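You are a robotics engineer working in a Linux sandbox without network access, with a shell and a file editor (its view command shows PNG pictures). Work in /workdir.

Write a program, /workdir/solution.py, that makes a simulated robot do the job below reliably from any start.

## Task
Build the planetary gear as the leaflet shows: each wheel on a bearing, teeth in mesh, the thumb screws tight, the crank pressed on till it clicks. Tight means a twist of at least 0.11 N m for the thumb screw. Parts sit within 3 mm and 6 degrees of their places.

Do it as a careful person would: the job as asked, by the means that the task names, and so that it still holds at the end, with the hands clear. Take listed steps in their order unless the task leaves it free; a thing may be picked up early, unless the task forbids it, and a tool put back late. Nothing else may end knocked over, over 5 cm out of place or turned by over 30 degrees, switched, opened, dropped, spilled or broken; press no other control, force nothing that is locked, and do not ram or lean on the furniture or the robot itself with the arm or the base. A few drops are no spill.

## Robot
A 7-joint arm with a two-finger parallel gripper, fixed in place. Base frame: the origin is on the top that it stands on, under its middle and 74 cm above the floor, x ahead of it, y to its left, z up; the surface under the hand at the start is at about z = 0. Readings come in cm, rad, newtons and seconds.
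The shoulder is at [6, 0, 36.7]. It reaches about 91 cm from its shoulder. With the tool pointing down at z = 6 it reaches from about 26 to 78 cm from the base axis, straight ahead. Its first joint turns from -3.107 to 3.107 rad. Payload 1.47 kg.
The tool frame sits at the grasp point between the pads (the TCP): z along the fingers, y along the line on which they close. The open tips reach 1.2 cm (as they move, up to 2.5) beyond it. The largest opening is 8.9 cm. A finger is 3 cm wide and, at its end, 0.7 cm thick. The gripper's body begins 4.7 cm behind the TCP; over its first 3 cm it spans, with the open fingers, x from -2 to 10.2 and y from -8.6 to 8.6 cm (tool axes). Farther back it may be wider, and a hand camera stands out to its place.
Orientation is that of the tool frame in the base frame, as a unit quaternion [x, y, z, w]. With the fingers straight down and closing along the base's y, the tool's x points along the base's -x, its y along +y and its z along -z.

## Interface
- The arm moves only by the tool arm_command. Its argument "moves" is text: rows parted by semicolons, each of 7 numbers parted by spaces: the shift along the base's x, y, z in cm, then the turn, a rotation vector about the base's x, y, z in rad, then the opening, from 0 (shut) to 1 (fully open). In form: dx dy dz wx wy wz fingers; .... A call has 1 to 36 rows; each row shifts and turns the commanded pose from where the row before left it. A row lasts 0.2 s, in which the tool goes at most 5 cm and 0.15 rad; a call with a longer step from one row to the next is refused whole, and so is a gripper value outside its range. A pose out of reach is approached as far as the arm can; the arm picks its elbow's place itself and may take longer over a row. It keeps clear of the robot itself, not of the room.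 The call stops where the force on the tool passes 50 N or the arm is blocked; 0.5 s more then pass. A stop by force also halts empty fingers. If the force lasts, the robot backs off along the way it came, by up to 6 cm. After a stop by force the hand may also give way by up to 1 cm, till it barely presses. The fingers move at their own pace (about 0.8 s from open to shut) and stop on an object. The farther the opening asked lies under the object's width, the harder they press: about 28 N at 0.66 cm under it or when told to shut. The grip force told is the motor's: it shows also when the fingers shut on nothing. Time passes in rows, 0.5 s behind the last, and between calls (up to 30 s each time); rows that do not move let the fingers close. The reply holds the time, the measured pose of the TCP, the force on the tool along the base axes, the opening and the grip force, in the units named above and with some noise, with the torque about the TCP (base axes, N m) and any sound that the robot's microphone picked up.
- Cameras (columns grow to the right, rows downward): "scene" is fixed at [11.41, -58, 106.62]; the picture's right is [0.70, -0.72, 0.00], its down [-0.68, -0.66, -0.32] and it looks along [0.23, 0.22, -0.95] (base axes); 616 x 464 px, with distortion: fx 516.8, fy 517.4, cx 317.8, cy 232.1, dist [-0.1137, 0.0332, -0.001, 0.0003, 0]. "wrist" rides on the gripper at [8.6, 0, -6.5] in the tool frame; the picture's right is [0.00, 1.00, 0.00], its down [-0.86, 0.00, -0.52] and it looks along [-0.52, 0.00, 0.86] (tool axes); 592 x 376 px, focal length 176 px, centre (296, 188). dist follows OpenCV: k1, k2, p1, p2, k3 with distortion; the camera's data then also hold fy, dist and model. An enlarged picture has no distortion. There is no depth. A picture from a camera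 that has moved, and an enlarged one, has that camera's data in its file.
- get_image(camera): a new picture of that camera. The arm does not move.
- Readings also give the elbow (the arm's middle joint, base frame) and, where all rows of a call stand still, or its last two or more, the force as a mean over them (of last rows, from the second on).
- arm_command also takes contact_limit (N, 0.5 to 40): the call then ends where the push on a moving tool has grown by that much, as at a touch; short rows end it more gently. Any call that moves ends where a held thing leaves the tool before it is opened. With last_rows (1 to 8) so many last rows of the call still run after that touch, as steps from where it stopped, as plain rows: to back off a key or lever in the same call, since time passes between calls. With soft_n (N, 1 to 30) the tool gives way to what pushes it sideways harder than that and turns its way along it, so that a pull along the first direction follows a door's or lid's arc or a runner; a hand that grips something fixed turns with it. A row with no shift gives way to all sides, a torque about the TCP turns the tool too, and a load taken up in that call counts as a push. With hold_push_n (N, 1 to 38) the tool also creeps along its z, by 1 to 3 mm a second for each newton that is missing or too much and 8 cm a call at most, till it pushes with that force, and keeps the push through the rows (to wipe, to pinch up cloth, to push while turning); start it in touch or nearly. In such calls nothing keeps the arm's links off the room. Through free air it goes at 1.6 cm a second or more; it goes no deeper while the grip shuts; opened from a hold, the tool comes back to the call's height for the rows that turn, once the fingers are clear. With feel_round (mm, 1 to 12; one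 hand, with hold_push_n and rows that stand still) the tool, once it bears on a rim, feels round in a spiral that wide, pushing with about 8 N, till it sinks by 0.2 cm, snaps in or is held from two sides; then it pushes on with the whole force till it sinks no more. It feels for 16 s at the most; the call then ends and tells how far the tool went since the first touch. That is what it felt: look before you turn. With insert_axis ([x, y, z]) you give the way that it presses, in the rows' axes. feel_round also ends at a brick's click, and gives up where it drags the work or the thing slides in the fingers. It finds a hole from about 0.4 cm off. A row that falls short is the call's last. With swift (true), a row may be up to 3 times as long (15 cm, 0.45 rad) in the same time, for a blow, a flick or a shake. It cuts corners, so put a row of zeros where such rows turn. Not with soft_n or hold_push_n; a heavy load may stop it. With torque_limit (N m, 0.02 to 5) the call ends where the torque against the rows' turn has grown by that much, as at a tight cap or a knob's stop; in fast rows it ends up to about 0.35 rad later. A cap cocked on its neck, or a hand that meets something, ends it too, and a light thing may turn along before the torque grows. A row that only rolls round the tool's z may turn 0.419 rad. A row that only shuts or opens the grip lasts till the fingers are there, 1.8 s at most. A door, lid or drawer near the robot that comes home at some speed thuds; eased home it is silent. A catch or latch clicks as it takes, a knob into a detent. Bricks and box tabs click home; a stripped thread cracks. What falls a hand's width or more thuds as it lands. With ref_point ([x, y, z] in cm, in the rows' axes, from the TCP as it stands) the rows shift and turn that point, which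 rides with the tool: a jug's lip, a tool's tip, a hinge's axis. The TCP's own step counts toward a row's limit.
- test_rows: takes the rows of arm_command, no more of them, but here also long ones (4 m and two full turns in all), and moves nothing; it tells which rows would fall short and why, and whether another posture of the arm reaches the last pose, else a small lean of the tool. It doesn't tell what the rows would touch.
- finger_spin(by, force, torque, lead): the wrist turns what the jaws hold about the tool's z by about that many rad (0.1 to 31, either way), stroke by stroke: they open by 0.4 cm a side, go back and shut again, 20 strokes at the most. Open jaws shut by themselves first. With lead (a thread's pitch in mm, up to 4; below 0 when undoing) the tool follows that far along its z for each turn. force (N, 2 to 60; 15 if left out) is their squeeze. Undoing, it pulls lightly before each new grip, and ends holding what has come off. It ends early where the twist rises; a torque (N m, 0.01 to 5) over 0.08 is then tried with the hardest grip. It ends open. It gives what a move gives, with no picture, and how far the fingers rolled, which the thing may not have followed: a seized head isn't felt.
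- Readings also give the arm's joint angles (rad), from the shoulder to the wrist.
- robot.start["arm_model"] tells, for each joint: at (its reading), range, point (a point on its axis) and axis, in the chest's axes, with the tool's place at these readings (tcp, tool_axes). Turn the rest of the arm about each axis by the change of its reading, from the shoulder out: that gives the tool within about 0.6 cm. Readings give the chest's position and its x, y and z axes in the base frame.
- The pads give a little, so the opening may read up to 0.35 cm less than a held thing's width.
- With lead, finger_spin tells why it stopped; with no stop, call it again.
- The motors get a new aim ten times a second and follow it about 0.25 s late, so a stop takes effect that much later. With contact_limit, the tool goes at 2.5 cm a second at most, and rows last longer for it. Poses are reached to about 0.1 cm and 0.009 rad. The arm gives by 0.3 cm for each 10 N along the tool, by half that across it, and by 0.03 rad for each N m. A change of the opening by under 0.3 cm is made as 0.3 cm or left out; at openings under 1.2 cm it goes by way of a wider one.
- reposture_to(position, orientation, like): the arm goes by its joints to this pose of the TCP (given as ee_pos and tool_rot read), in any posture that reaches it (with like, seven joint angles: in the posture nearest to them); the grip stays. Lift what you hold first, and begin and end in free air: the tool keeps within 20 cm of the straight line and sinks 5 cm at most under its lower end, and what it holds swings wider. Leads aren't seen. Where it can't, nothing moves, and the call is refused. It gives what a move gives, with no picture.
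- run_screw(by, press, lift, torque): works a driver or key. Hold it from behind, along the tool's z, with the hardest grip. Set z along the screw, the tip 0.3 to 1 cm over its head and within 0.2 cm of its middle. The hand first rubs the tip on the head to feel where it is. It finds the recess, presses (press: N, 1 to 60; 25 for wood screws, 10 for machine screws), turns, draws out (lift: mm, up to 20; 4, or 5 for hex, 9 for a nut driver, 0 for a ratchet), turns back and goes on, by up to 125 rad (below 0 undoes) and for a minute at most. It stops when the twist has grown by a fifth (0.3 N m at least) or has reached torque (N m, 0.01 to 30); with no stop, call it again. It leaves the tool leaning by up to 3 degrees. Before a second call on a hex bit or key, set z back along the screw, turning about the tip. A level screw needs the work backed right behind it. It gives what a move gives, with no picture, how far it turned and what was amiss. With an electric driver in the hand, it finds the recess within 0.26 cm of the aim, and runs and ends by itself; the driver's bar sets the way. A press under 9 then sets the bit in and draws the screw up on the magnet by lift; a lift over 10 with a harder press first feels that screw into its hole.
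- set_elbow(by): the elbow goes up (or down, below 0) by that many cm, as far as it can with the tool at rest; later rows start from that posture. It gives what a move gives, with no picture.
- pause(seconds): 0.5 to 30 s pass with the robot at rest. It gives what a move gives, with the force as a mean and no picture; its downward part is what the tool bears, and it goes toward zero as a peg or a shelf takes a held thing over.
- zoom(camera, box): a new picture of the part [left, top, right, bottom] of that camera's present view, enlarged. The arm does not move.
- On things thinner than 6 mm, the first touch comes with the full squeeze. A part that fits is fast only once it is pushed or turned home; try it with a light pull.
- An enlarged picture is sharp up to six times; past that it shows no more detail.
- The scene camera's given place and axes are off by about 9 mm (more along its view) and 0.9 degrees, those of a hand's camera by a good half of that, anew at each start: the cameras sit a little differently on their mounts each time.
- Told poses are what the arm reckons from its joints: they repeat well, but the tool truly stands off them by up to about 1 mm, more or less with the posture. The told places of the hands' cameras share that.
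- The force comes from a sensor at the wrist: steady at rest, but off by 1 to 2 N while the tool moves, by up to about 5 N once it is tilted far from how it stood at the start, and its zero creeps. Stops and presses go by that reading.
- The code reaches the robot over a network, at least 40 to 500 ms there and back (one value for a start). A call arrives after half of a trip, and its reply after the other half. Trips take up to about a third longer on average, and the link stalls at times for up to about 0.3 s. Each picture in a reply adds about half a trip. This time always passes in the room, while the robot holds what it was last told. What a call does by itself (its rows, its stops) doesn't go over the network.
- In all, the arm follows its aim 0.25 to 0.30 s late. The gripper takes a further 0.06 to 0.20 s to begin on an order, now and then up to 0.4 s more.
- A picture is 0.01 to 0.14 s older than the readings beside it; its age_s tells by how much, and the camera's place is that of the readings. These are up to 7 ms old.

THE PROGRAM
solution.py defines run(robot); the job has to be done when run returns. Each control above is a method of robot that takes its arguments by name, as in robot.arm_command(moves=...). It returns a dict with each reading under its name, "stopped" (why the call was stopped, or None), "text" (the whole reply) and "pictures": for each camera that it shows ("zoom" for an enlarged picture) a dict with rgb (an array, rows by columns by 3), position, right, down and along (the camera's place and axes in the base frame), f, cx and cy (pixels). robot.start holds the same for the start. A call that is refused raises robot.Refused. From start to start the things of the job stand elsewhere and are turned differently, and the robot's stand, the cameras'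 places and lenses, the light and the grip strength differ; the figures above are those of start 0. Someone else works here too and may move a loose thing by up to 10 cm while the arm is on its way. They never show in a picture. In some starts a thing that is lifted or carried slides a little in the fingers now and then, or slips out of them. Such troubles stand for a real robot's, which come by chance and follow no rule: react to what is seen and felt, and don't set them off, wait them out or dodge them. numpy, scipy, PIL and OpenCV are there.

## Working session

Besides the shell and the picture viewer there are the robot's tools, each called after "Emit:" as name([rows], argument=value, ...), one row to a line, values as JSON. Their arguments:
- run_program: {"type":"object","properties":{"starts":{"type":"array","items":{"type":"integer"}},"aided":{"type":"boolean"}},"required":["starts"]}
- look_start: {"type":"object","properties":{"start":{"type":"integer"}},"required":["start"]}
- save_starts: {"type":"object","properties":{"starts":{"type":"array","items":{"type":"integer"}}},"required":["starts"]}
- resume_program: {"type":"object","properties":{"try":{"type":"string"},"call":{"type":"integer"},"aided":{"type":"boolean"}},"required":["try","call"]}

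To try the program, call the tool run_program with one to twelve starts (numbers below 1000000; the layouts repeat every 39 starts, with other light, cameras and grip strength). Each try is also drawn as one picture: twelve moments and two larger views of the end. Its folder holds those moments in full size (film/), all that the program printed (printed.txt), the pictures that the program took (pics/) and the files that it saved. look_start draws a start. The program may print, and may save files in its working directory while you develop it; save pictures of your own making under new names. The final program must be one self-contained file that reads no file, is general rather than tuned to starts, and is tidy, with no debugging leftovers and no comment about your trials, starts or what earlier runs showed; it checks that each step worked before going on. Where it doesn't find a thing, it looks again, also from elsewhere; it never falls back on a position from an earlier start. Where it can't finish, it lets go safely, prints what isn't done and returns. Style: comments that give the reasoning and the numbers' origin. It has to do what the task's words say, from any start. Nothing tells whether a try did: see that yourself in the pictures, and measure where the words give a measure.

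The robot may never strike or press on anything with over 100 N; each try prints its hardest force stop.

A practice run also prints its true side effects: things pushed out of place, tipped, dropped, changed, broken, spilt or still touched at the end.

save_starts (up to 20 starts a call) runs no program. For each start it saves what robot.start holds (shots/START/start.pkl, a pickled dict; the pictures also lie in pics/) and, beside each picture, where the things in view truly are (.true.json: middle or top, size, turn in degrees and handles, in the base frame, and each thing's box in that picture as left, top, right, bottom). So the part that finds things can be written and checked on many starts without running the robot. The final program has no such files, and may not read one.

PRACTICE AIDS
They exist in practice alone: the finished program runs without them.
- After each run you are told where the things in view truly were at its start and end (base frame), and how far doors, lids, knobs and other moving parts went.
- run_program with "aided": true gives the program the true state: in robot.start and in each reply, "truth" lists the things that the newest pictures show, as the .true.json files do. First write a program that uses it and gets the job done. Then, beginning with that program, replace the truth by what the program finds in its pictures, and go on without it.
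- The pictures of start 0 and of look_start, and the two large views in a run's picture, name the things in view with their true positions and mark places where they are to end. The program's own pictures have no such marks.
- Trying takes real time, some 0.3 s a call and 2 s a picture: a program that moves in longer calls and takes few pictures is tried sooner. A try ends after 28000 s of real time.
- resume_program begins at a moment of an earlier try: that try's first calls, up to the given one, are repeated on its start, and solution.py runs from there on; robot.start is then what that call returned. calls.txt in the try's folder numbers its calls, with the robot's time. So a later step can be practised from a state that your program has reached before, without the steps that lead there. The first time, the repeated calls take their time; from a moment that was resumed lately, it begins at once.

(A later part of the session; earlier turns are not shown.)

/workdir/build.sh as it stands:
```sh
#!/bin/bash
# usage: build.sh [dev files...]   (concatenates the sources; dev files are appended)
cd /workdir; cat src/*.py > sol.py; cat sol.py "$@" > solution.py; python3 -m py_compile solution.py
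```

```bash
cd /workdir && ./build.sh && wc -l src/*.py && awk 'length>120' sol.py | wc -l && grep -n "note(" src/*.py
```

```text
   109 src/10_head.py
   105 src/20_kit.py
   245 src/30_arm.py
   178 src/40_view.py
   107 src/45_findkit.py
   177 src/46_survey.py
   361 src/47_measure.py
    76 src/50_map.py
   151 src/55_grasps.py
   278 src/60_job.py
   195 src/70_handle.py
   233 src/72_fetch.py
   195 src/75_fit.py
   207 src/80_build.py
    12 src/90_run.py
  2629 total
20
src/10_head.py:32:def note(*items):
src/60_job.py:220:        note("survey", tiles, patches)
src/60_job.py:260:        note("examine", thing.kind, grade, pose, thing, views)
src/70_handle.py:78:            note("fit", thing.kind, grade, pose, thing.pose, pivot, view)
src/70_handle.py:115:        note("picked", thing.kind, arm.opening, in_hand, inv(grasp.pose))
src/70_handle.py:172:                note("goal", cost)
src/72_fetch.py:51:        note("gear", views)
src/72_fetch.py:150:            note("plan", thing.kind, grasps.__name__[:5] + " " + goals_for.__name__, pick)
src/72_fetch.py:183:        note("drag", thing.kind, len(hands), len(options), roomy, move)
src/72_fetch.py:223:                note("plan", kind, "direct", pick)
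src/75_fit.py:44:        note("locate", x, share, view, cues)
src/75_fit.py:57:        note("stir", radius, arm.position - start[:3, 3], force)
src/75_fit.py:79:            note("step", arm.position[2] - seat, arm.force - zero, arm.position[:2], arm.opening)
src/75_fit.py:112:        note("pressed", left)
src/75_fit.py:139:            note("lowered", left, (arm.position - T[:3, 3])[:2])
src/75_fit.py:154:        note("lowered", top - T[2, 3], (arm.position - T[:3, 3])[:2])
src/75_fit.py:157:            note("lowered", arm.position[2] - T[2, 3], (arm.position - T[:3, 3])[:2])
src/75_fit.py:178:            note("tap", (spot - T)[:2, 3], arm.position - T[:3, 3], depth, arm.force - free)
src/75_fit.py:192:        note("head", share, pose, T, view)
src/80_build.py:37:        note("teeth", np.degrees(np.angle(teeth) / 12), np.abs(teeth), view)
src/80_build.py:66:            note("worked", step.kind, self.left)
src/80_build.py:96:            note("confirm", part.kind, grade, off)
src/80_build.py:146:            note("stroke", turned, rolled, stopped, arm.reply["wrist_torque"], arm.force)
src/80_build.py:161:        note("built", part)
src/80_build.py:191:                note("TROUBLE", trouble)
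```

```bash
cd /workdir && cat src/10_head.py src/20_kit.py src/30_arm.py
```

```text
"""Builds the planetary gear of the leaflet from its loose parts.

Lengths are in cm, angles in rad, forces in N. A pose is a 4 x 4 matrix in the base frame.
The sizes of the kit and of the hand were measured in enlarged pictures; where things lie
is always taken from the pictures of the present run.
"""
import collections
import functools
import itertools

import cv2
import numpy as np
from scipy.optimize import least_squares, minimize
from scipy.spatial import ConvexHull
from scipy.spatial.transform import Rotation

X, Y, Z = np.eye(3)
PI = np.pi
inv = np.linalg.inv
norm = np.linalg.norm
rad = np.radians


class Trouble(Exception):
    """A step did not work; the message says what was seen or felt."""


class Hopeless(Trouble):
    """A trouble that another try would not mend."""


def note(*items):
    pass


# ---------------------------------------------------------------- poses

def shift(*offset):
    T = np.eye(4)
    T[:3, 3] = np.ravel(offset)
    return T


def turn(vector):
    T = np.eye(4)
    T[:3, :3] = cv2.Rodrigues(np.asarray(vector, float))[0]
    return T


def twist(six):
    """A small move given as three shifts and a rotation vector."""
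    return shift(six[:3]) @ turn(six[3:6])


def about(point, vector):
    return shift(point) @ turn(vector) @ shift(-np.asarray(point))


def apply(T, points):
    return np.asarray(points, float) @ T[:3, :3].T + T[:3, 3]


def rotvec(T):
    return Rotation.from_matrix(T[:3, :3]).as_rotvec()


def first(items):
    return items[0]


def second(items):
    return items[1]


def unit(v):
    return v / max(norm(v), 1e-9)


def wrap(angle, period=2 * PI):
    return (angle + period / 2) % period - period / 2


def heading(v):
    return np.arctan2(v[1], v[0])


def polar(radius, angle, z=0.0):
    angle = np.asarray(angle, float)
    return np.stack([radius * np.cos(angle), radius * np.sin(angle), z + 0 * angle], -1)


def angles(n, period=2 * PI):
    return np.arange(n) * period / n


def slant(T):
    """Angle between the z axis of a pose and the vertical."""
    return np.arccos(np.clip(T[2, 2], -1, 1))


def swing(a, b):
    """Rotation vector of the shortest turn from direction a to direction b."""
    axis = np.cross(a, b)
    return unit(axis) * np.arctan2(norm(axis), np.dot(a, b))


DOWN = turn(PI * Y)  # the tool with its fingers straight down


# ---------------------------------------------------------------- the kit
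# Kit frame: origin on the table under the centre pin, x along the mat towards the screw
# rack, y towards the single planet pin and the leaflets.

MAT = (-31.0, 31.0, -20.0, 13.0)       # x from, x to, y from, y to
MAT_TOP = 0.8
TABLE_EDGE = -24.0
PLATE, PLATE_TOP = (-7.5, 7.5, -7.5, 7.5), 2.8
TRACK_RADII, TRACK_TOP = (5.8, 6.4), 3.0   # the white track that carries the ring gear
PIN_ANGLES = rad([90, 210, 330])
PINS = polar(3.6, PIN_ANGLES)          # pitch radii of sun and planet: 2 x 12 teeth x 3 mm / 2
PIN_TOP, PIN_HOLE = 6.64, 0.25
CENTRE_PIN_TOP = 6.1
COLLAR_TOP = 3.05                      # the bearings rest on a collar round each pin
BEARING_PEGS = [(x, -15.0) for x in (-27.5, -22.0, -16.5, -11.0)]
SPACER_PEGS = [(x, -6.0) for x in (15.0, 20.0, 25.0)]
RACK = (13.5, 26.5, -13.9, -12.1)
RACK_SOCKETS = [(x, -13.0) for x in (15.0, 20.0, 25.0)]
RACK_TOP, RACK_BOSS = 1.94, 0.6        # height and radius of a socket
LABEL = (-29.9, -19.7, -19.5, -17.9)
LEAFLET_FOOT = (15.5, 23.0)            # the leaflets stand no nearer; farther off they do not hinder
REAR = 32.0                            # the hand stays this side of it: a wall rises from y = 45 on
# The plate under the robot, in the base frame: from and to along x, y and z.
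STAND = ((-15, 15), (-13.5, 23), (0, 10.5))


def prism(outline, low, high):
    outline = np.asarray(outline, float)[:, :2]
    return np.vstack([np.c_[outline, np.full(len(outline), z)] for z in (low, high)])


def cylinder(radius, low, high, centre=(0, 0), sides=32):
    return prism(polar(radius, angles(sides))[:, :2] + np.asarray(centre)[:2], low, high)


def turned(profile, centre=(0, 0)):
    """A convex body of revolution from its (radius, height) corners."""
    return np.vstack([polar(radius, angles(32), z) + (*centre, 0) for radius, z in profile])


def block(box, low, high):
    x0, x1, y0, y1 = box
    return prism([(x0, y0), (x1, y0), (x1, y1), (x0, y1)], low, high)


def edges_of(box, low, high):
    x0, x1, y0, y1 = box
    return [block(side, low, high) for side in ((x0, x1, y0, y0), (x0, x1, y1, y1), (x0, x0, y0, y1), (x1, x1, y0, y1))]


def inside(box, points, margin=0.0):
    x, y = points[..., 0], points[..., 1]
    return ((x > box[0] - margin) & (x < box[1] + margin)
            & (y > box[2] - margin) & (y < box[3] + margin))


def wheel():
    """A 12-tooth wheel with a tooth along x; the teeth end in roofs that guide them into mesh."""
    flank = [(1.4, 0.23), (1.7, 0.26), (1.9, 0.21), (2.1, 0.06)]
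    tooth = np.vstack([prism(flank + [(r, -w) for r, w in flank], 0.25, 1.15),
                       block((1.4, 2.08, -0.03, 0.03), 0, 1.4)])
    return [cylinder(1.48, 0, 1.4)] + [apply(turn(a * Z), tooth) for a in angles(12)]


def spoke(length, half_width, low, high):
    return np.vstack([block((0, length, -half_width, half_width), low, high),
                      cylinder(half_width, low, high, (length, 0))])


# Each part is a union of convex pieces, in a frame at the middle of its underside, z up.
SHAPES = {
    "bearing": [cylinder(1.1, 0, 0.7)],
    "planet": wheel(),
    "sun": wheel() + [cylinder(1.0, 1.4, 5.35), turned([(0.71, 5.35), (0.71, 6.36), (0.6, 6.6)])],
    "ring": [cylinder(6.56, 0, 1.6, sides=72)],
    "spacer": [turned([(0.61, 0), (0.655, 0.04), (0.655, 2.17), (0.61, 2.21)])],
    "carrier": [cylinder(1.83, 0.03, 0.77)] + [apply(turn(a * Z), spoke(3.6, 1.03, 0.03, 0.77))
                                               for a in angles(3)],
    "screw": [cylinder(0.22, 0, 1.25), cylinder(0.6, 1.25, 1.5), cylinder(0.95, 1.5, 2.52)],
    "crank": [turned([(1.17, 0), (1.3, 0.14), (1.3, 1.13), (1.17, 1.27)]),
              np.vstack([block((0, 4.95, -0.69, 0.69), 0.14, 1.13), block((0, 4.95, -0.55, 0.55), 0, 1.27)]),
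              turned([(0.74, 0), (0.88, 0.14), (0.88, 1.13), (0.74, 1.27)], (4.95, 0))],
}
# The crank's knob is black, so it is no part of the green outline.
KNOB = [cylinder(0.47, 1.27, 1.55, (4.95, 0)),
        turned([(0.47, 1.55), (0.76, 1.95), (0.76, 3.84), (0.58, 4.12)], (4.95, 0))]
RING_WALL = (5.1, 6.55)                    # from the tips of its teeth to its outside
SOLIDS = dict(SHAPES, crank=SHAPES["crank"] + KNOB, ring=[
    prism([polar(r, a + s * PI / 36) for r in RING_WALL for s in (-1, 1)], 0, 1.6) for a in angles(36)])
SOLIDS["base"] = ([block(PLATE, MAT_TOP, PLATE_TOP), cylinder(0.42, PLATE_TOP, CENTRE_PIN_TOP)]
                  + [cylinder(0.42, PLATE_TOP, PIN_TOP, pin) for pin in PINS]
                  + [apply(turn(a * Z), block((*TRACK_RADII, -0.6, 0.6), PLATE_TOP, TRACK_TOP)) for a in angles(36)])
PEGS = ([cylinder(0.35, MAT_TOP, 2.1, at) for at in BEARING_PEGS + SPACER_PEGS]
        + [cylinder(0.78, MAT_TOP, 1.4, at) for at in BEARING_PEGS])
PLANET_POCKET = 1.13                       # radius of the hole in its underside
SHAFT = [cylinder(1.0, 3.9, 5.35), SHAPES["sun"][-1]]   # what shows of the sun above the carrier
SCREW_TOP, SCREW_RIM = 2.52, 0.925         # the rim runs midway through the knurl
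LEAD_IN, THREAD = 0.58, 0.52               # a screw sinks so far into its pin, then turns down so far
PITCH = 0.08
SEAL = (0.605, 0.914)                      # radii of the dark ring on a bearing's face
# Hue of the coloured parts in degrees, and how far it may be off.
HUES = {"planet": (44, 11), "sun": (356, 14), "ring": (221, 25), "spacer": (40, 15),
        "carrier": (20, 11), "crank": (130, 30)}


# ---------------------------------------------------------------- the hand and the arm

FULL_OPENING = 8.88
PAD_HALF, PAD_CORNER = 1.5, 0.1
# The hand camera as it is meant to sit: place in the tool frame; right, down and along.
CAMERA = shift(8.63, 0, -6.44) @ turn(-0.5439 * Y) @ turn(PI / 2 * Z)


def tip_reach(opening):
    """How far the finger tips lie beyond the TCP: they swing on links of 6.3 cm."""
    return 2.5 - 6.3 + np.sqrt(6.3 ** 2 - (opening / 2 - 0.6) ** 2)


def box_points(x, y, z, spacing):
    axes = [np.linspace(a, b, int(abs(b - a) / spacing) + 2) for a, b in (x, y, z)]
    grid = np.stack(np.meshgrid(*axes, indexing="ij"), -1)
    shell = np.ones(grid.shape[:3], bool)
    shell[1:-1, 1:-1, 1:-1] = False
    return grid[shell]


@functools.lru_cache(maxsize=None)
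def finger_pieces(opening):
    """Points on the pad, its backing and its link, for both fingers, in the tool frame."""
    y, tip = opening / 2, tip_reach(opening)
    pad = box_points((-PAD_HALF, PAD_HALF), (y, y + 0.75), (tip - 3.9, tip), 0.4)
    centre = np.c_[np.sign(pad[:, 0]) * (PAD_HALF - PAD_CORNER), pad[:, 1],
                   np.full(len(pad), tip - PAD_CORNER)]
    corner = (abs(pad[:, 0]) > PAD_HALF - PAD_CORNER) & (pad[:, 2] > tip - PAD_CORNER)
    out = (pad - centre)[corner]
    pad[corner] = centre[corner] + out * np.minimum(1, PAD_CORNER / norm(out, axis=1))[:, None]
    backing = box_points((-0.95, 0.95), (y + 0.75, y + 1.4), (tip - 4.9, tip - 1.05), 0.5)
    elbow = [np.interp(opening, (0, 4.4, FULL_OPENING), v) for v in ((5, 7, 8.4), (-3.7, -4.9, -6.9))]
    link = np.vstack([np.linspace((x, y + 1.5, tip - 4.1), (x, *elbow), 10) for x in (-0.8, 0, 0.8)])
    return [piece * [1, side, 1] for side in (1, -1) for piece in (pad, backing, link)]


@functools.lru_cache(maxsize=None)
def hand_points(opening):
    """Points on the fingers, and on the rest of the hand, in the tool frame."""
    body = np.vstack([box_points((-2.3, 2.3), (-5.1, 5.1), (-8, -4.6), 1.5),
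                      box_points((-3.8, 3.8), (-5.1, 5.1), (-25, -9), 2.5),
                      box_points((6.7, 10.3), (-1.6, 1.6), (-9.2, -5.2), 1.5),
                      box_points((-5.9, -3.5), (-2.2, 2.2), (-12, -7.7), 1.5)])
    return np.vstack(finger_pieces(opening)), body


class Kinematics:
    """The arm's joints, from robot.start["arm_model"]."""

    def __init__(self, start):
        model = start["arm_model"]
        self.at = np.array(model["at"])
        self.range = np.array(model["range"])
        self.points = np.array(model["point"]) + start["chest position"]
        self.axes = np.array([unit(np.array(a, float)) for a in model["axis"]])
        self.tool = told_pose(start)
        self.shoulder = self.points[0]
        self.hand_length = abs((self.tool[:3, 3] - self.points[5]) @ self.tool[:3, 2])

    def forward(self, q):
        """The tool's pose, and a point and the axis of each joint."""
        R, t = np.eye(3), np.zeros(3)
        points, axes = np.empty((7, 3)), np.empty((7, 3))
        for i in range(7):
            points[i], axes[i] = R @ self.points[i] + t, R @ self.axes[i]
            R = R @ cv2.Rodrigues(self.axes[i] * (q[i] - self.at[i]))[0]
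            t = points[i] - R @ self.points[i]
        T = shift(t)
        T[:3, :3] = R
        return T @ self.tool, points, axes

    def inverse(self, T):
        """Joint angles with the elbow straight up and some room to every limit, or None."""
        wrist = T[:3, 3] - self.hand_length * T[:3, 2] - self.shoulder
        if norm(wrist) > 72.5:   # upper arm, forearm and wrist offset in line
            return None
        q = np.array([heading(wrist), 0.6, 0, 1.8, 0, 0.8, 0])
        D = inv(self.forward(q)[0]) @ T
        q[6] = np.arctan2(D[1, 0] - D[0, 1], D[0, 0] + D[1, 1])
        free = [0, 1, 3, 4, 5, 6]
        for tolerance in np.geomspace(0.02, 0.5, 40):   # with the wrist straight it converges slowly
            now, points, axes = self.forward(q)
            spin = cv2.Rodrigues(T[:3, :3] @ now[:3, :3].T)[0].ravel()
            error = np.r_[T[:3, 3] - now[:3, 3], 25 * spin]
            if norm(error) < tolerance:
                q[[4, 6]] = wrap(q[[4, 6]])
                spare = np.minimum(q - self.range[:, 0], self.range[:, 1] - q).min()
                # Under 0.5 rad at the elbow the arm is all but stretched and cannot correct.
                return q if spare > 0.06 and q[3] > 0.5 else None
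            J = np.r_[np.cross(axes, now[:3, 3] - points).T, 25 * axes.T][:, free]
            step = J.T @ np.linalg.solve(J @ J.T + np.eye(6), error)
            q[free] += step * min(1, 0.4 / abs(step).max())
        return None

    def link_points(self, q):
        """Points under the forearm and the wrist; the wrist's motor stands out by 8 cm."""
        _, p, _ = self.forward(q)
        spine = np.vstack([np.linspace(p[3], p[4], 8), np.linspace(p[5], p[6], 4)])
        around = np.vstack([polar(8, angles(16), -3.5), polar(5.3, angles(12), -6.5), polar(2.6, angles(6), -8)])
        return (spine[:, None] + around).reshape(-1, 3)


def told_pose(reply):
    T = shift(reply["ee_pos"])
    T[:3, :3] = Rotation.from_quat(reply["tool_rot"]).as_matrix()
    return T


LET_SLIP = "left the tool"   # in the robot's words for a stop


class Arm:
    """The robot's controls, in poses and widths."""

    def __init__(self, robot):
        self.robot = robot
        self.reply = robot.start
        self.kin = Kinematics(robot.start)
        self.asked = FULL_OPENING
        self.bias = np.zeros(6)       # what the camera's told place adds to the tool's
        self.mount = np.zeros(6)      # how the camera truly sits on its told place
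        self.gains = np.ones(3)       # white balance of the hand camera
        self.clicks = 0               # how many the microphone has picked up

    @property
    def pose(self):
        T = told_pose(self.reply)
        return shift(self.bias[:3]) @ about(T[:3, 3], self.bias[3:]) @ T

    @property
    def position(self):
        return self.pose[:3, 3]

    @property
    def joints(self):
        return np.array(self.reply["joint angles"])

    @property
    def opening(self):
        return self.reply["opening"]

    @property
    def force(self):
        return np.array(self.reply["contact_force"])

    def rows(self, steps, **options):
        """Runs steps of (shift, rotation vector); returns why the arm stopped, or None."""
        fingers = float(np.clip(self.asked / FULL_OPENING, 0, 1))
        for at in range(0, len(steps), 36):
            text = ";".join(" ".join(f"{v:.4f}" for v in (*step, fingers))
                            for step in steps[at:at + 36])
            self.reply = self.robot.arm_command(moves=text, **options)
            self.clicks += any(sound in str(self.reply.get("heard")) for sound in ("click", "snap"))
            if self.reply["stopped"]:
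                return self.reply["stopped"]
        return None

    def follow(self, poses, stride=4.5, **options):
        """Goes through the poses, `stride` cm and 0.14 rad a row at most."""
        steps, last = [], self.pose
        for T in poses:
            move, spin = T[:3, 3] - last[:3, 3], rotvec(T @ inv(last))
            count = int(max(norm(move) / stride, norm(spin) / 0.14)) + 1
            steps += [np.r_[move, spin] / count] * count
            last = T
        return self.rows(steps, **options)

    def move(self, T, stride=3.0):
        stopped = self.follow([T], stride)
        if stopped and LET_SLIP in stopped and self.asked > 0:   # open fingers left what they pressed on
            stopped = self.follow([T], stride)
        if stopped:
            raise Trouble(f"a move was stopped: {stopped}")

    def settle(self, T):
        """Goes to T and takes out what is left of the error; the joints stick within 0.6 mm."""
        for _ in range(3):
            self.move(T)
            if norm(T[:3, 3] - self.position) < 0.07 and norm(rotvec(T @ inv(self.pose))) < 0.008:
                break
        if norm(T[:3, 3] - self.position) > 0.3:
            raise Trouble("the arm falls short of a pose")

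    def probe(self, T, limit, stride=0.4):
        """Goes to T slowly, till the push grows by `limit`; tells whether it touched."""
        return bool(self.follow([T], stride, contact_limit=limit))

    def loading_step(self, down):
        """Under load the arm springs mostly about its shoulder, so outwards as well as up, and
        would drag the base along. This step of the aim adds load and no side force."""
        lever = self.position - self.kin.shoulder
        return down * np.r_[0.8 * lever[2] * lever[:2] / (lever[:2] @ lever[:2]), -1]

    def lift(self, by, stride=1.5):
        self.move(shift(0, 0, by) @ self.pose, stride)

    def grip(self, width):
        if width != self.asked:
            self.asked = width
            self.rows([np.zeros(6)])

    def rest(self):
        self.rows([np.zeros(6)] * 2)

    def roll(self, angle, stride, **options):
        """Turns the upright hand clockwise as seen from above, `stride` rad a row at most."""
        count = int(abs(angle) / stride) + 1
        return self.rows([np.r_[0, 0, 0, -angle / count * Z]] * count, **options)

    def reposture(self, T, q):
        """Goes to T by the joints, in the posture nearest to q; tells whether there was a way."""
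        told = about(T[:3, 3], -self.bias[3:]) @ T
        try:
            self.reply = self.robot.reposture_to(
                position=(told[:3, 3] - self.bias[:3]).tolist(),
                orientation=Rotation.from_matrix(told[:3, :3]).as_quat().tolist(), like=q.tolist())
        except self.robot.Refused:
            return False
        return True

    def camera(self, T=None):
        """A view without a picture: what the hand camera would see with the tool at T."""
        lens = dict(self.robot.start["pictures"]["wrist"])
        told = (self.pose if T is None else T) @ CAMERA
        lens.update(right=told[:3, 0], down=told[:3, 1], along=told[:3, 2], position=told[:3, 3])
        return View(lens, self.mount)

    def fingers_in(self, view):
        return silhouette(view, self.pose, finger_pieces(round(self.opening, 1)))

    def zoom(self, box):
        picture = self.robot.zoom(camera="wrist", box=[int(round(v)) for v in box])["pictures"]["zoom"]
        return View(picture, self.mount, self.gains)

    def look(self, points):
        """An enlarged picture that holds the points; six times is the most that is sharp."""
        wide = self.camera()
        pixels = wide.project(points)
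        low, high = pixels.min(0), pixels.max(0)
        size = wide.size * np.clip(((high - low + 4) / wide.size).max(), 1 / 6, 1)
        middle = np.clip((low + high) / 2, size / 2, wide.size - size / 2)
        return self.zoom(np.r_[middle - size / 2, middle + size / 2])
```

```bash
cd /workdir && cat src/40_view.py src/45_findkit.py src/46_survey.py
```

```text
# ---------------------------------------------------------------- pictures

class View:
    """A picture with its camera. Pixel coordinates count from the picture's corner."""

    def __init__(self, picture, mount=np.zeros(6), gains=np.ones(3)):
        self.picture, self.gains = picture, gains
        self.told = shift(picture["position"])
        self.told[:3, :3] = np.stack([picture[k] for k in ("right", "down", "along")], 1)
        self.size = np.array(picture["rgb"].shape[1::-1], float)
        self.focal = np.array([picture["f"], picture.get("fy", picture["f"])])
        self.centre = np.array([picture["cx"], picture["cy"]])
        self.cover = np.zeros(picture["rgb"].shape[:2], np.uint8)   # where it tells nothing of a part
        self.correct(mount)

    def correct(self, mount):
        self.camera = self.told @ twist(mount)
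        self.eye = self.camera[:3, 3]

    def project(self, points):
        p = (np.asarray(points, float) - self.eye) @ self.camera[:3, :3]
        xy = p[..., :2] / np.maximum(p[..., 2:], 1e-3)
        if "dist" in self.picture:
            k1, k2 = self.picture["dist"][:2]
            r2 = np.minimum((xy ** 2).sum(-1, keepdims=True), 1.0)
            xy = xy * (1 + k1 * r2 + k2 * r2 ** 2)
        return self.centre + self.focal * xy

    def ray(self, pixel):
        return unit(self.camera[:3, :3] @ np.r_[(pixel - self.centre) / self.focal, 1])

    def holds(self, pixels, margin=2):
        return ((pixels > margin) & (pixels < self.size - margin)).all(-1)

    def scale(self, point):
        """Pixels to the cm at a point."""
        return self.focal[0] / ((point - self.eye) @ self.camera[:3, 2])

    def rgb(self):
        balanced = (self.picture["rgb"] * self.gains).astype(np.float32)
        return cv2.GaussianBlur(balanced, (0, 0), 0.6)

    def light(self):
        return log_light(self.rgb)

    def pale(self):
        """Like light, with all strong colours dark."""
        return log_light(self.rgb.min(-1, keepdims=True))

    def from_above(self, image, frame, box, z, cell):
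        """The image laid on the plane z of a frame (rows along y), and where it is known."""
        pixels = self.project(apply(frame, plane_grid(box, z, cell)))
        return sample(image, pixels), self.holds(pixels)


def plane_grid(box, z, cell):
    x, y = np.meshgrid(np.arange(box[0], box[1], cell), np.arange(box[2], box[3], cell))
    return np.stack([x, y, np.full(x.shape, z)], -1)


def sample(image, pixels):
    at = np.clip(pixels - 0.5, -1e4, 1e4).astype(np.float32)
    return cv2.remap(image, at[..., 0], at[..., 1], cv2.INTER_LINEAR, borderMode=cv2.BORDER_REPLICATE)


def log_light(rgb):
    """Brightness on a scale on which contrasts do not depend on the exposure."""
    return np.log(rgb.mean(-1) + 12).astype(np.float32)


def colourfulness(rgb, kind):
    """Saturation where the hue is that of the part, falling to zero for other hues."""
    r, g, b = np.moveaxis(rgb, -1, 0)
    u, v = r - (g + b) / 2, (g - b) * 0.866
    hue, spread = HUES[kind]
    off = abs(wrap(np.arctan2(v, u) - rad(hue))) / rad(spread)
    return (np.hypot(u, v) / (rgb.max(-1) + 10) * np.clip(3 - 2 * off, 0, 1)).astype(np.float32)


def find_edges(image, pixels, normals, reach, sign):
    """Along each normal, the place and height of the strongest step within `reach` pixels.

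    sign is 1 where the image rises along the normal, -1 where it falls, 0 for either."""
    along = np.arange(-reach - 1.5, reach + 1.6, 0.5)
    profile = sample(image, pixels[:, None] + along[None, :, None] * normals[:, None])
    steps, along = profile[:, 4:] - profile[:, :-4], along[2:-2]
    sign = np.broadcast_to(sign, len(pixels))[:, None]
    steps = np.where(sign == 0, abs(steps), steps * sign)
    best = np.argmax(steps[:, 1:-1] * np.exp(-0.5 * (along[1:-1] / reach) ** 2), 1) + 1
    before, peak, after = (steps[np.arange(len(best)), best + k] for k in (-1, 0, 1))
    between = np.clip(0.5 * (before - after) / np.minimum(before - 2 * peak + after, -1e-6), -1, 1)
    return pixels + (along[best] + 0.5 * between)[:, None] * normals, peak


def rim(view, T, radius, z, sign, centre=(0, 0), count=48):
    """A circle in the frame T: its points, their outward normals in the picture, and the sign."""
    points = polar(radius, angles(count), z) + (*centre[:2], 0)
    pixels = view.project(apply(T, points))
    tangents = np.roll(pixels, -1, 0) - np.roll(pixels, 1, 0)
    normals = tangents[:, ::-1] * [1, -1] / norm(tangents, axis=1, keepdims=True)
    normals *= np.sign((normals * (pixels - pixels.mean(0))).sum())
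    return points, normals, np.full(count, sign)


def joined(curves):
    return [np.concatenate(column) for column in zip(*curves)]


def silhouette(view, T, pieces, zoom=1.0):
    mask = np.zeros((view.size[::-1] * zoom).astype(int), np.uint8)
    for piece in pieces:
        hull = cv2.convexHull(((view.project(apply(T, piece)) * zoom - 0.5) * 16).astype(np.int32))
        cv2.fillConvexPoly(mask, hull, 1, shift=4)
    return mask


def outline(view, T, pieces, sign, whole=None, spacing=4):
    """Like rim, for the outline of a union of convex pieces, which may be part of a whole."""
    points, normals = [], []
    for piece in pieces:
        pixels = view.project(apply(T, piece))
        order = cv2.convexHull(pixels.astype(np.float32), returnPoints=False).ravel()
        a, b = order, np.roll(order, -1)
        sides = pixels[b] - pixels[a]
        lengths = np.maximum(norm(sides, axis=1), 1e-6)
        ends = np.cumsum(lengths)
        at = np.arange(spacing / 2, min(ends[-1], 4000), spacing)
        side = np.searchsorted(ends, at)
        share = (1 - (ends[side] - at) / lengths[side])[:, None]
        points.append(piece[a[side]] * (1 - share) + piece[b[side]] * share)
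        normals.append((sides[:, ::-1] * [1, -1] / lengths[:, None])[side])
    points, normals = np.vstack(points), np.vstack(normals)
    beyond = view.project(apply(T, points)) + 2.5 * normals
    bare = sample(silhouette(view, T, whole or pieces), beyond[None])[0] == 0
    return points[bare], normals[bare], np.full(bare.sum(), sign)


def fit_edges(cues, place, x, spread, reaches):
    """Moves a model till its curves lie on the edges in the pictures.

    place(x) gives the model's pose. A cue is a view, an image of it, curves(view, pose) and the
    least step in that image that counts as an edge. x is held to its first value with the
    standard deviations `spread`. Returns x and the share of the curves' points that ended
    on an edge; `reaches` are the distances in pixels within which each round looks for one."""
    x0, misses = np.array(x, float), np.ones(1)
    for reach in reaches:
        T, found, total = place(x), [], 0
        for view, image, curves, least_step in cues:
            points, normals, signs = curves(view, T)
            pixels = view.project(apply(T, points))
            seen = view.holds(pixels)
            if not seen.any():
                continue
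            edges, steps = find_edges(image, pixels[seen], normals[seen], reach, signs[seen])
            clear = steps > least_step
            found.append((view, points[seen][clear], edges[clear], normals[seen][clear]))
            total += seen.sum()
        if sum(len(f[1]) for f in found) < 12:
            return x, 0.0

        def distances(x):
            T = place(x)
            return np.concatenate([((v.project(apply(T, p)) - e) * n).sum(1) for v, p, e, n in found])

        def residuals(x):
            # Cauchy weights; neighbouring points err alike, so the prior counts threefold.
            d, soft = distances(x), max(0.7, reach / 3)
            return np.r_[np.sign(d) * soft * np.sqrt(np.log1p((d / soft) ** 2)), 3 * (x - x0) / spread]

        x = least_squares(residuals, x, x_scale=spread, max_nfev=8).x
        misses = abs(distances(x))
    place(x)
    return x, (misses < 0.75 * reaches[-1]).sum() / total


# ---------------------------------------------------------------- finding the kit

def rough_kit_frames(view):
    """Likely poses of the kit, best first: a dark mat with a lighter plate and a white track."""
    cell, world, window = 0.5, (-110, 110, -110, 110), (-36, 36, -36, 36)
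    layers = []
    for image, z, blur in ((view.light, MAT_TOP, 8), (view.pale, TRACK_TOP, 2)):
        light, known = view.from_above(image, np.eye(4), world, z, cell)
        layers.append(np.clip(light - cv2.GaussianBlur(light, (0, 0), blur), -0.15, 0.15) * known)
    radius = norm(plane_grid((-8, 8.1, -8, 8.1), 0, cell), axis=-1)
    track = (abs(radius - np.mean(TRACK_RADII)) < 0.35).astype(np.float32)
    beside = (abs(abs(radius - np.mean(TRACK_RADII)) - 0.9) < 0.3).astype(np.float32)
    round_score = cv2.filter2D(layers[1], -1, track / track.sum() - beside / beside.sum())
    round_score[abs(norm(plane_grid(world, 0, cell), axis=-1) - 48) > 22] = -1   # out of the arm's reach
    grid, frames = plane_grid(window, 0, cell), []
    for yaw in angles(120):
        at = apply(turn(-yaw * Z), grid)
        dark = inside(MAT, at) & ~inside(MAT, at, -2.0)
        bright = inside(MAT, at, 2.0) & ~inside(MAT, at)
        marks = inside(RACK, at) | inside(LABEL, at)
        kernel = bright / bright.sum() - dark / dark.sum() + 0.4 * marks / marks.sum()
        score = cv2.filter2D(layers[0], -1, kernel.astype(np.float32)) + round_score
        row, column = np.unravel_index(score.argmax(), score.shape)
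        frames.append((score[row, column], world[0] + column * cell, world[2] + row * cell, yaw))
    best = []
    for score, x, y, yaw in sorted(frames, reverse=True):
        if all(np.hypot(x - b[1], y - b[2]) > 5 or abs(wrap(yaw - b[3])) > 0.3 for b in best):
            best.append((score, x, y, yaw))
    return [(score, shift(x, y, 0) @ turn(yaw * Z)) for score, x, y, yaw in best[:3]]


def track_curves(view, T):
    return joined([rim(view, T, radius, TRACK_TOP, sign, count=72)
                   for radius, sign in zip(TRACK_RADII, (1, -1))])


def pin_curves(view, T):
    return joined([rim(view, T, PIN_HOLE, PIN_TOP, 1, pin, 36) for pin in PINS])


def head_curves(view, T):
    return rim(view, T, SCREW_RIM, SCREW_TOP, 0, count=96)


def grey_cues(views, *curve_sets):
    return [(view, view.light, curves, 0.03) for view in views for curves in curve_sets]


def level(frame, x):
    """The frame moved by x, y, z and a turn about the vertical."""
    return frame @ shift(x[:3]) @ turn(x[3] * Z)


def find_track(view, kit, z):
    """The kit's frame shifted to where the track shows, seemingly about z too high, and the share
    of edges that agree."""
    cell, box = 0.1, (-12, 12, -12, 12)
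    light, _ = view.from_above(view.pale, kit, box, TRACK_TOP + z, cell)
    off = abs(norm(plane_grid((-7.5, 7.55, -7.5, 7.55), 0, cell), axis=-1) - np.mean(TRACK_RADII))
    track, beside = off < 0.3, (off > 0.4) & (off < 0.8)
    score = cv2.filter2D(light, -1, (track / track.sum() - beside / beside.sum()).astype(np.float32))
    row, column = np.unravel_index(score.argmax(), score.shape)
    x, share = fit_edges([(view, view.pale, track_curves, 0.03)], lambda x: level(kit, x),
                         np.array([box[0] + column * cell, box[2] + row * cell, z, 0]),
                         np.array([1, 1, 1, 0.01]), (8, 5, 3, 2))
    return kit @ shift(x[0], x[1], 0), share


def search_level(cues, frame, reach):
    """The shift and turn of the frame, as for level, that lays most of the curves on edges."""
    offsets, best = plane_grid((-reach, reach, -reach, reach), 0, 0.08).reshape(-1, 3), []
    for yaw in np.arange(-0.2, 0.21, 0.04):
        T, scores = frame @ turn(yaw * Z), np.zeros(len(offsets))
        for view, image, curves, least_step in cues:
            points, normals, signs = (column[::2] for column in curves(view, T))
            if len(points):
                pixels = view.project(apply(T, points) + (offsets @ frame[:3, :3].T)[:, None])
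                steps = sample(image, pixels + 3 * normals) - sample(image, pixels - 3 * normals)
                steps = np.where(signs == 0, abs(steps), steps * signs)
                scores += (np.clip(steps / (4 * least_step), -1, 1) * view.holds(pixels)).sum(1)
        best.append((scores.max(), np.r_[offsets[scores.argmax()], yaw]))
    return max(best, key=first)[1]


def fit_camera(views, kit):
    """The share of edges that agree with the best fit, and its camera's seat and kit's pose."""
    spread = np.r_[0.5, 0.5, 0.8, 0.015, 0.015, 0.015, 1, 1, 0.1, 0.1]

    def place(x):
        for view in views:
            view.correct(x[:6])
        return level(kit, x[6:])

    def brightness_of_holes(yaw):
        holes = apply(place(x) @ turn(yaw * Z), (PINS[:, None] + polar(0.15, angles(8), PIN_TOP)))
        return sum(sample(view.light, view.project(holes)).mean() for view in views)

    x, fits = np.zeros(10), []
    for _ in range(4):   # a fit can stick with one edge of the track taken for the other
        x, _ = fit_edges(grey_cues(views, track_curves), place, x, spread, (24, 24, 24, 16, 16, 10, 6, 3))
        kit = kit @ shift(x[6:9]) @ turn(min(np.arange(-0.2, 0.2, 0.01), key=brightness_of_holes) * Z)
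        x, share = fit_edges(grey_cues(views, track_curves, pin_curves), place, np.r_[x[:6], np.zeros(4)],
                             spread, (4, 3, 2, 2))
        fits.append((share, x[:6], place(x)))
    return max(fits, key=first)


# ---------------------------------------------------------------- finding the loose parts

class Thing:
    """Something loose: a part whose pose has been measured, or as yet only a patch in the survey."""

    def __init__(self, kind, pose, solid=None, merit=1.0):
        self.kind, self.pose, self.merit = kind, pose, merit
        self.measured = solid is None
        self.solid = SOLIDS[kind] if solid is None else solid

    @property
    def points(self):
        return apply(self.pose, np.vstack(self.solid))

    def distance(self, point):
        """How far a point lies outside the thing as seen from above; negative within it."""
        hull = cv2.convexHull(self.points[:, :2].astype(np.float32))
        return -cv2.pointPolygonTest(hull, (float(point[0]), float(point[1])), True)

    @property
    def middle(self):
        points = self.points
        return (points.min(0) + points.max(0)) / 2


# One enlarged picture of a tile resolves 0.7 mm, a third of the pitch of a screw's knurl.
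TILES = [(x, x + 16, y, y + 22) for y, xs in ((-25, (-37, -21, -5, 11, 27)), (-3, (27, 11, -5, -21, -37)))
         for x in xs]
# The table beyond those, where a dropped part may roll to.
OUTER_TILES = [(x, x + 16, y, y + 22) for x in (-53, 43) for y in (-25, -3)]
# Area of a part seen from above in cm2, and the greatest height that it may reach.
PATCHES = {"planet": (9.5, 3.2), "spacer": (1.8, 3.1), "sun": (13, 7.6), "ring": (42, 3.2),
           "carrier": (22, 2.2), "crank": (10, 3.6)}

# Built parts that show in the colour of another kind too.
ALIKE = {"planet": {"planet", "spacer"}, "spacer": {"spacer", "planet", "carrier", "sun"},
         "carrier": {"carrier", "spacer"}}


def disc(radius):
    return cv2.getStructuringElement(cv2.MORPH_ELLIPSE, (2 * int(radius) + 1,) * 2)


def saturation(rgb):
    return 1 - (rgb.min(-1) + 10) / (rgb.max(-1) + 10)


class Survey:
    """Maps of the table, in the kit frame, of the parts' colours and of fine grey detail."""

    BOX, CELL, LEVEL = (-53, 59, -25, 19), 1 / 16, 1.6

    def __init__(self, kit):
        self.kit = kit
        self.grid = plane_grid(self.BOX, self.LEVEL, self.CELL)
        self.maps = {name: np.zeros(self.grid.shape[:2], np.float32)
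                     for name in (*PATCHES, "stripes", "seal")}
        self.foot = np.full(self.grid.shape[1], LEAFLET_FOOT[0])   # y of the leaflets' lower edge

    def furniture(self, view):
        """Where the picture shows the mat's own fittings and edges, or the robot's stand."""
        pieces = edges_of(MAT, 0, MAT_TOP) + [block(LABEL, MAT_TOP, MAT_TOP), block(RACK, MAT_TOP, 1.15),
                                              block((-50, 55, -35, TABLE_EDGE), 0, 0)]
        pieces += [cylinder(RACK_BOSS, MAT_TOP, RACK_TOP, at) for at in RACK_SOCKETS]
        pieces += PEGS
        mask = silhouette(view, self.kit, pieces)
        stand = box_points(*STAND, 3)
        stand = stand[(stand - view.eye) @ view.camera[:3, 2] > 3]
        return mask | silhouette(view, np.eye(4), [stand]) if len(stand) > 2 else mask

    def add(self, tile, view, base, built):
        """Enters a tile, leaving out the base plate's edges and pins and the parts built on it."""
        box = np.array(tile) + [-2, 2, -2, 2]
        flat = functools.partial(view.from_above, frame=self.kit, box=box, z=self.LEVEL, cell=self.CELL)
        gear = silhouette(view, base, edges_of(PLATE, MAT_TOP, PLATE_TOP) + SOLIDS["base"][1:])
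        parts = [(part.kind, silhouette(view, base @ part.pose, part.solid)) for part in built]
        light, known = flat(view.light)
        margin = int(2 / self.CELL)
        column, row = ((np.array(tile[::2]) - self.BOX[::2]) / self.CELL).astype(int)
        columns = slice(column, column + known.shape[1] - 2 * margin)
        if tile[3] > LEAFLET_FOOT[0]:
            self.foot[columns] = self.first_line(view, tile)
        on_leaflet = plane_grid(box, 0, self.CELL)[..., 1] - np.pad(self.foot[columns], margin, "edge")
        known &= on_leaflet < 0.5

        def clear_of(*masks):
            return known & (cv2.dilate(flat(sum(masks, 0 * gear))[0], disc(0.3 / self.CELL)) == 0)

        layers = {kind: flat(colourfulness(view.rgb, kind))[0]
                  * clear_of(*(mask for other, mask in parts if other in ALIKE.get(kind, {kind})))
                  for kind in PATCHES}
        built_on = list(map(second, parts))
        free = clear_of(gear, self.furniture(view), saturation(view.rgb) > 0.3, *built_on) & (on_leaflet < -0.9)
        layers["stripes"] = knurl(light, 1 / self.CELL, free.astype(np.float32)) * clear_of(*built_on)
        layers["seal"] = seal(light, 1 / self.CELL) * clear_of(*built_on)
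        for name, layer in layers.items():
            layer = layer[margin:-margin, margin:-margin]
            self.maps[name][row:row + len(layer), columns] = layer

    def first_line(self, view, tile):
        """For each column of a tile, the y at which the bare table behind the mat ends at a line
        that is longer than any small part. The leaflets stand up to 10 degrees askew."""
        box, half = (tile[0] - 3, tile[1] + 3, LEAFLET_FOOT[0] - 1, LEAFLET_FOOT[1]), int(3 / self.CELL)
        rgb, known = view.from_above(view.rgb, self.kit, box, 0, self.CELL)
        steps = abs(np.gradient(cv2.GaussianBlur(log_light(rgb), (0, 0), 1.2), axis=0))
        steps *= cv2.dilate(saturation(rgb), disc(0.5 / self.CELL)) < 0.4   # a leaflet's margin is white
        marked = cv2.dilate(((steps > 0.012) | ~known).astype(np.float32), np.ones((3, 1)))
        lined = np.zeros(known.shape, bool)
        for rise in np.arange(-0.18, 0.19, 0.03) * half:
            line = cv2.line(np.zeros((2 * half + 1,) * 2, np.float32), (0, int(half - rise)), (2 * half, int(half + rise)), 1)
            lined |= cv2.filter2D(marked, -1, line / line.sum()) > 0.8
        lined[-1] = True
        return np.maximum(box[2] + self.CELL * lined.argmax(0)[half:-half], LEAFLET_FOOT[0])

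    def leaflet_foot(self, x):
        """The foot at each x; the leaflets' corners and leaning sides count for what is beside them."""
        columns = self.grid[0, ::4, 0]
        return (self.foot[::4] + 1.5 * np.maximum(abs(x[:, None] - columns) - 3, 0)).min(1)

    def patch(self, kind, outline, height, merit):
        middle = outline.mean(0) * [1, 1, 0]
        if middle[0] > MAT[1] + 4.5 or middle[1] > MAT[3] + 3:
            # The sheets behind the mat and the row of spares beside it have like colours.
            merit, height = 0.2 * min(merit, 1), min(height, 3.0)
        elif kind == "crank":   # its black knob may stick out to either side
            outline = (outline[:, None] + polar(2.8, angles(8))).reshape(-1, 3)
        return Thing(kind, self.kit @ shift(middle), [prism(outline - middle, 0, height)], merit)

    def things(self):
        found = []
        for kind, (area, height) in PATCHES.items():
            mask = cv2.morphologyEx((self.maps[kind] > 0.33).astype(np.uint8), cv2.MORPH_CLOSE, disc(2))
            count, labels, stats, _ = cv2.connectedComponentsWithStats(mask)
            for label in range(1, count):
                share = stats[label, cv2.CC_STAT_AREA] * self.CELL ** 2 / area
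                if (share > 0.3 or share * area > 3) and (kind != "spacer" or share < 2.7):
                    points = self.grid[labels == label].astype(np.float32)
                    hull = points[cv2.convexHull(points[:, :2].copy(), returnPoints=False).ravel()]
                    found.append(self.patch(kind, hull, height, min(share, 1 / share)))
        bearings = self.peaks("bearing", "seal", 0.57)
        return found + bearings + self.peaks("screw", "stripes", 0.021, bearings)

    def peaks(self, kind, name, least, taken=()):
        """Patches of a steel part where a map is highest, apart from each other and those taken."""
        score, found = self.maps[name], []
        peaks = np.argwhere((score == cv2.dilate(score, np.ones((15, 15)))) & (score > least))
        patches = [self.patch(kind, self.grid[at] + polar(1.25, angles(12)), 2.8, score[at] / least)
                   for at in map(tuple, peaks)]
        for patch in sorted(patches, key=lambda patch: -patch.merit):
            if all(norm((patch.pose - other.pose)[:2, 3]) > 1.8 for other in (*found, *taken)):
                found.append(patch)
        return found[:12]

    def glints(self, kind, near):
        """Whatever else glints on the table, the nearest first: a steel part that has fallen and
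        lies askew or close to something shows only faintly."""
        faint = [patch for patch in self.peaks(kind, "stripes", 0.01) if patch.merit > 0.3]
        return sorted(faint, key=lambda patch: norm((patch.middle - apply(self.kit, near))[:2]))


def knurl(light, scale, free=1.0):
    """How densely light and dark lines lie side by side; a lone edge gives little."""
    lines = cv2.GaussianBlur(light, (0, 0), 0.03 * scale) - cv2.GaussianBlur(light, (0, 0), 0.1 * scale)
    return cv2.GaussianBlur(np.minimum(abs(lines), 0.06) * free, (0, 0), 0.45 * scale)


def seal(light, scale):
    """Likeness to the face of a bearing: a dark seal between two steel rings."""
    radius = norm(plane_grid((-1.1, 1.11, -1.1, 1.11), 0, 1 / scale), axis=-1)
    dark = (radius > SEAL[0]) & (radius < SEAL[1])
    steel = (radius > 0.4) & (radius < 1.08) & ~dark
    area = (dark | steel).astype(np.float32)
    pattern = (steel / steel.sum() - dark / dark.sum()).astype(np.float32)
    mean, square = (cv2.filter2D(image, -1, area / area.sum()) for image in (light, light ** 2))
    return cv2.filter2D(light, -1, pattern) / (2 * np.sqrt(np.maximum(square - mean ** 2, 0)) + 0.05)
```

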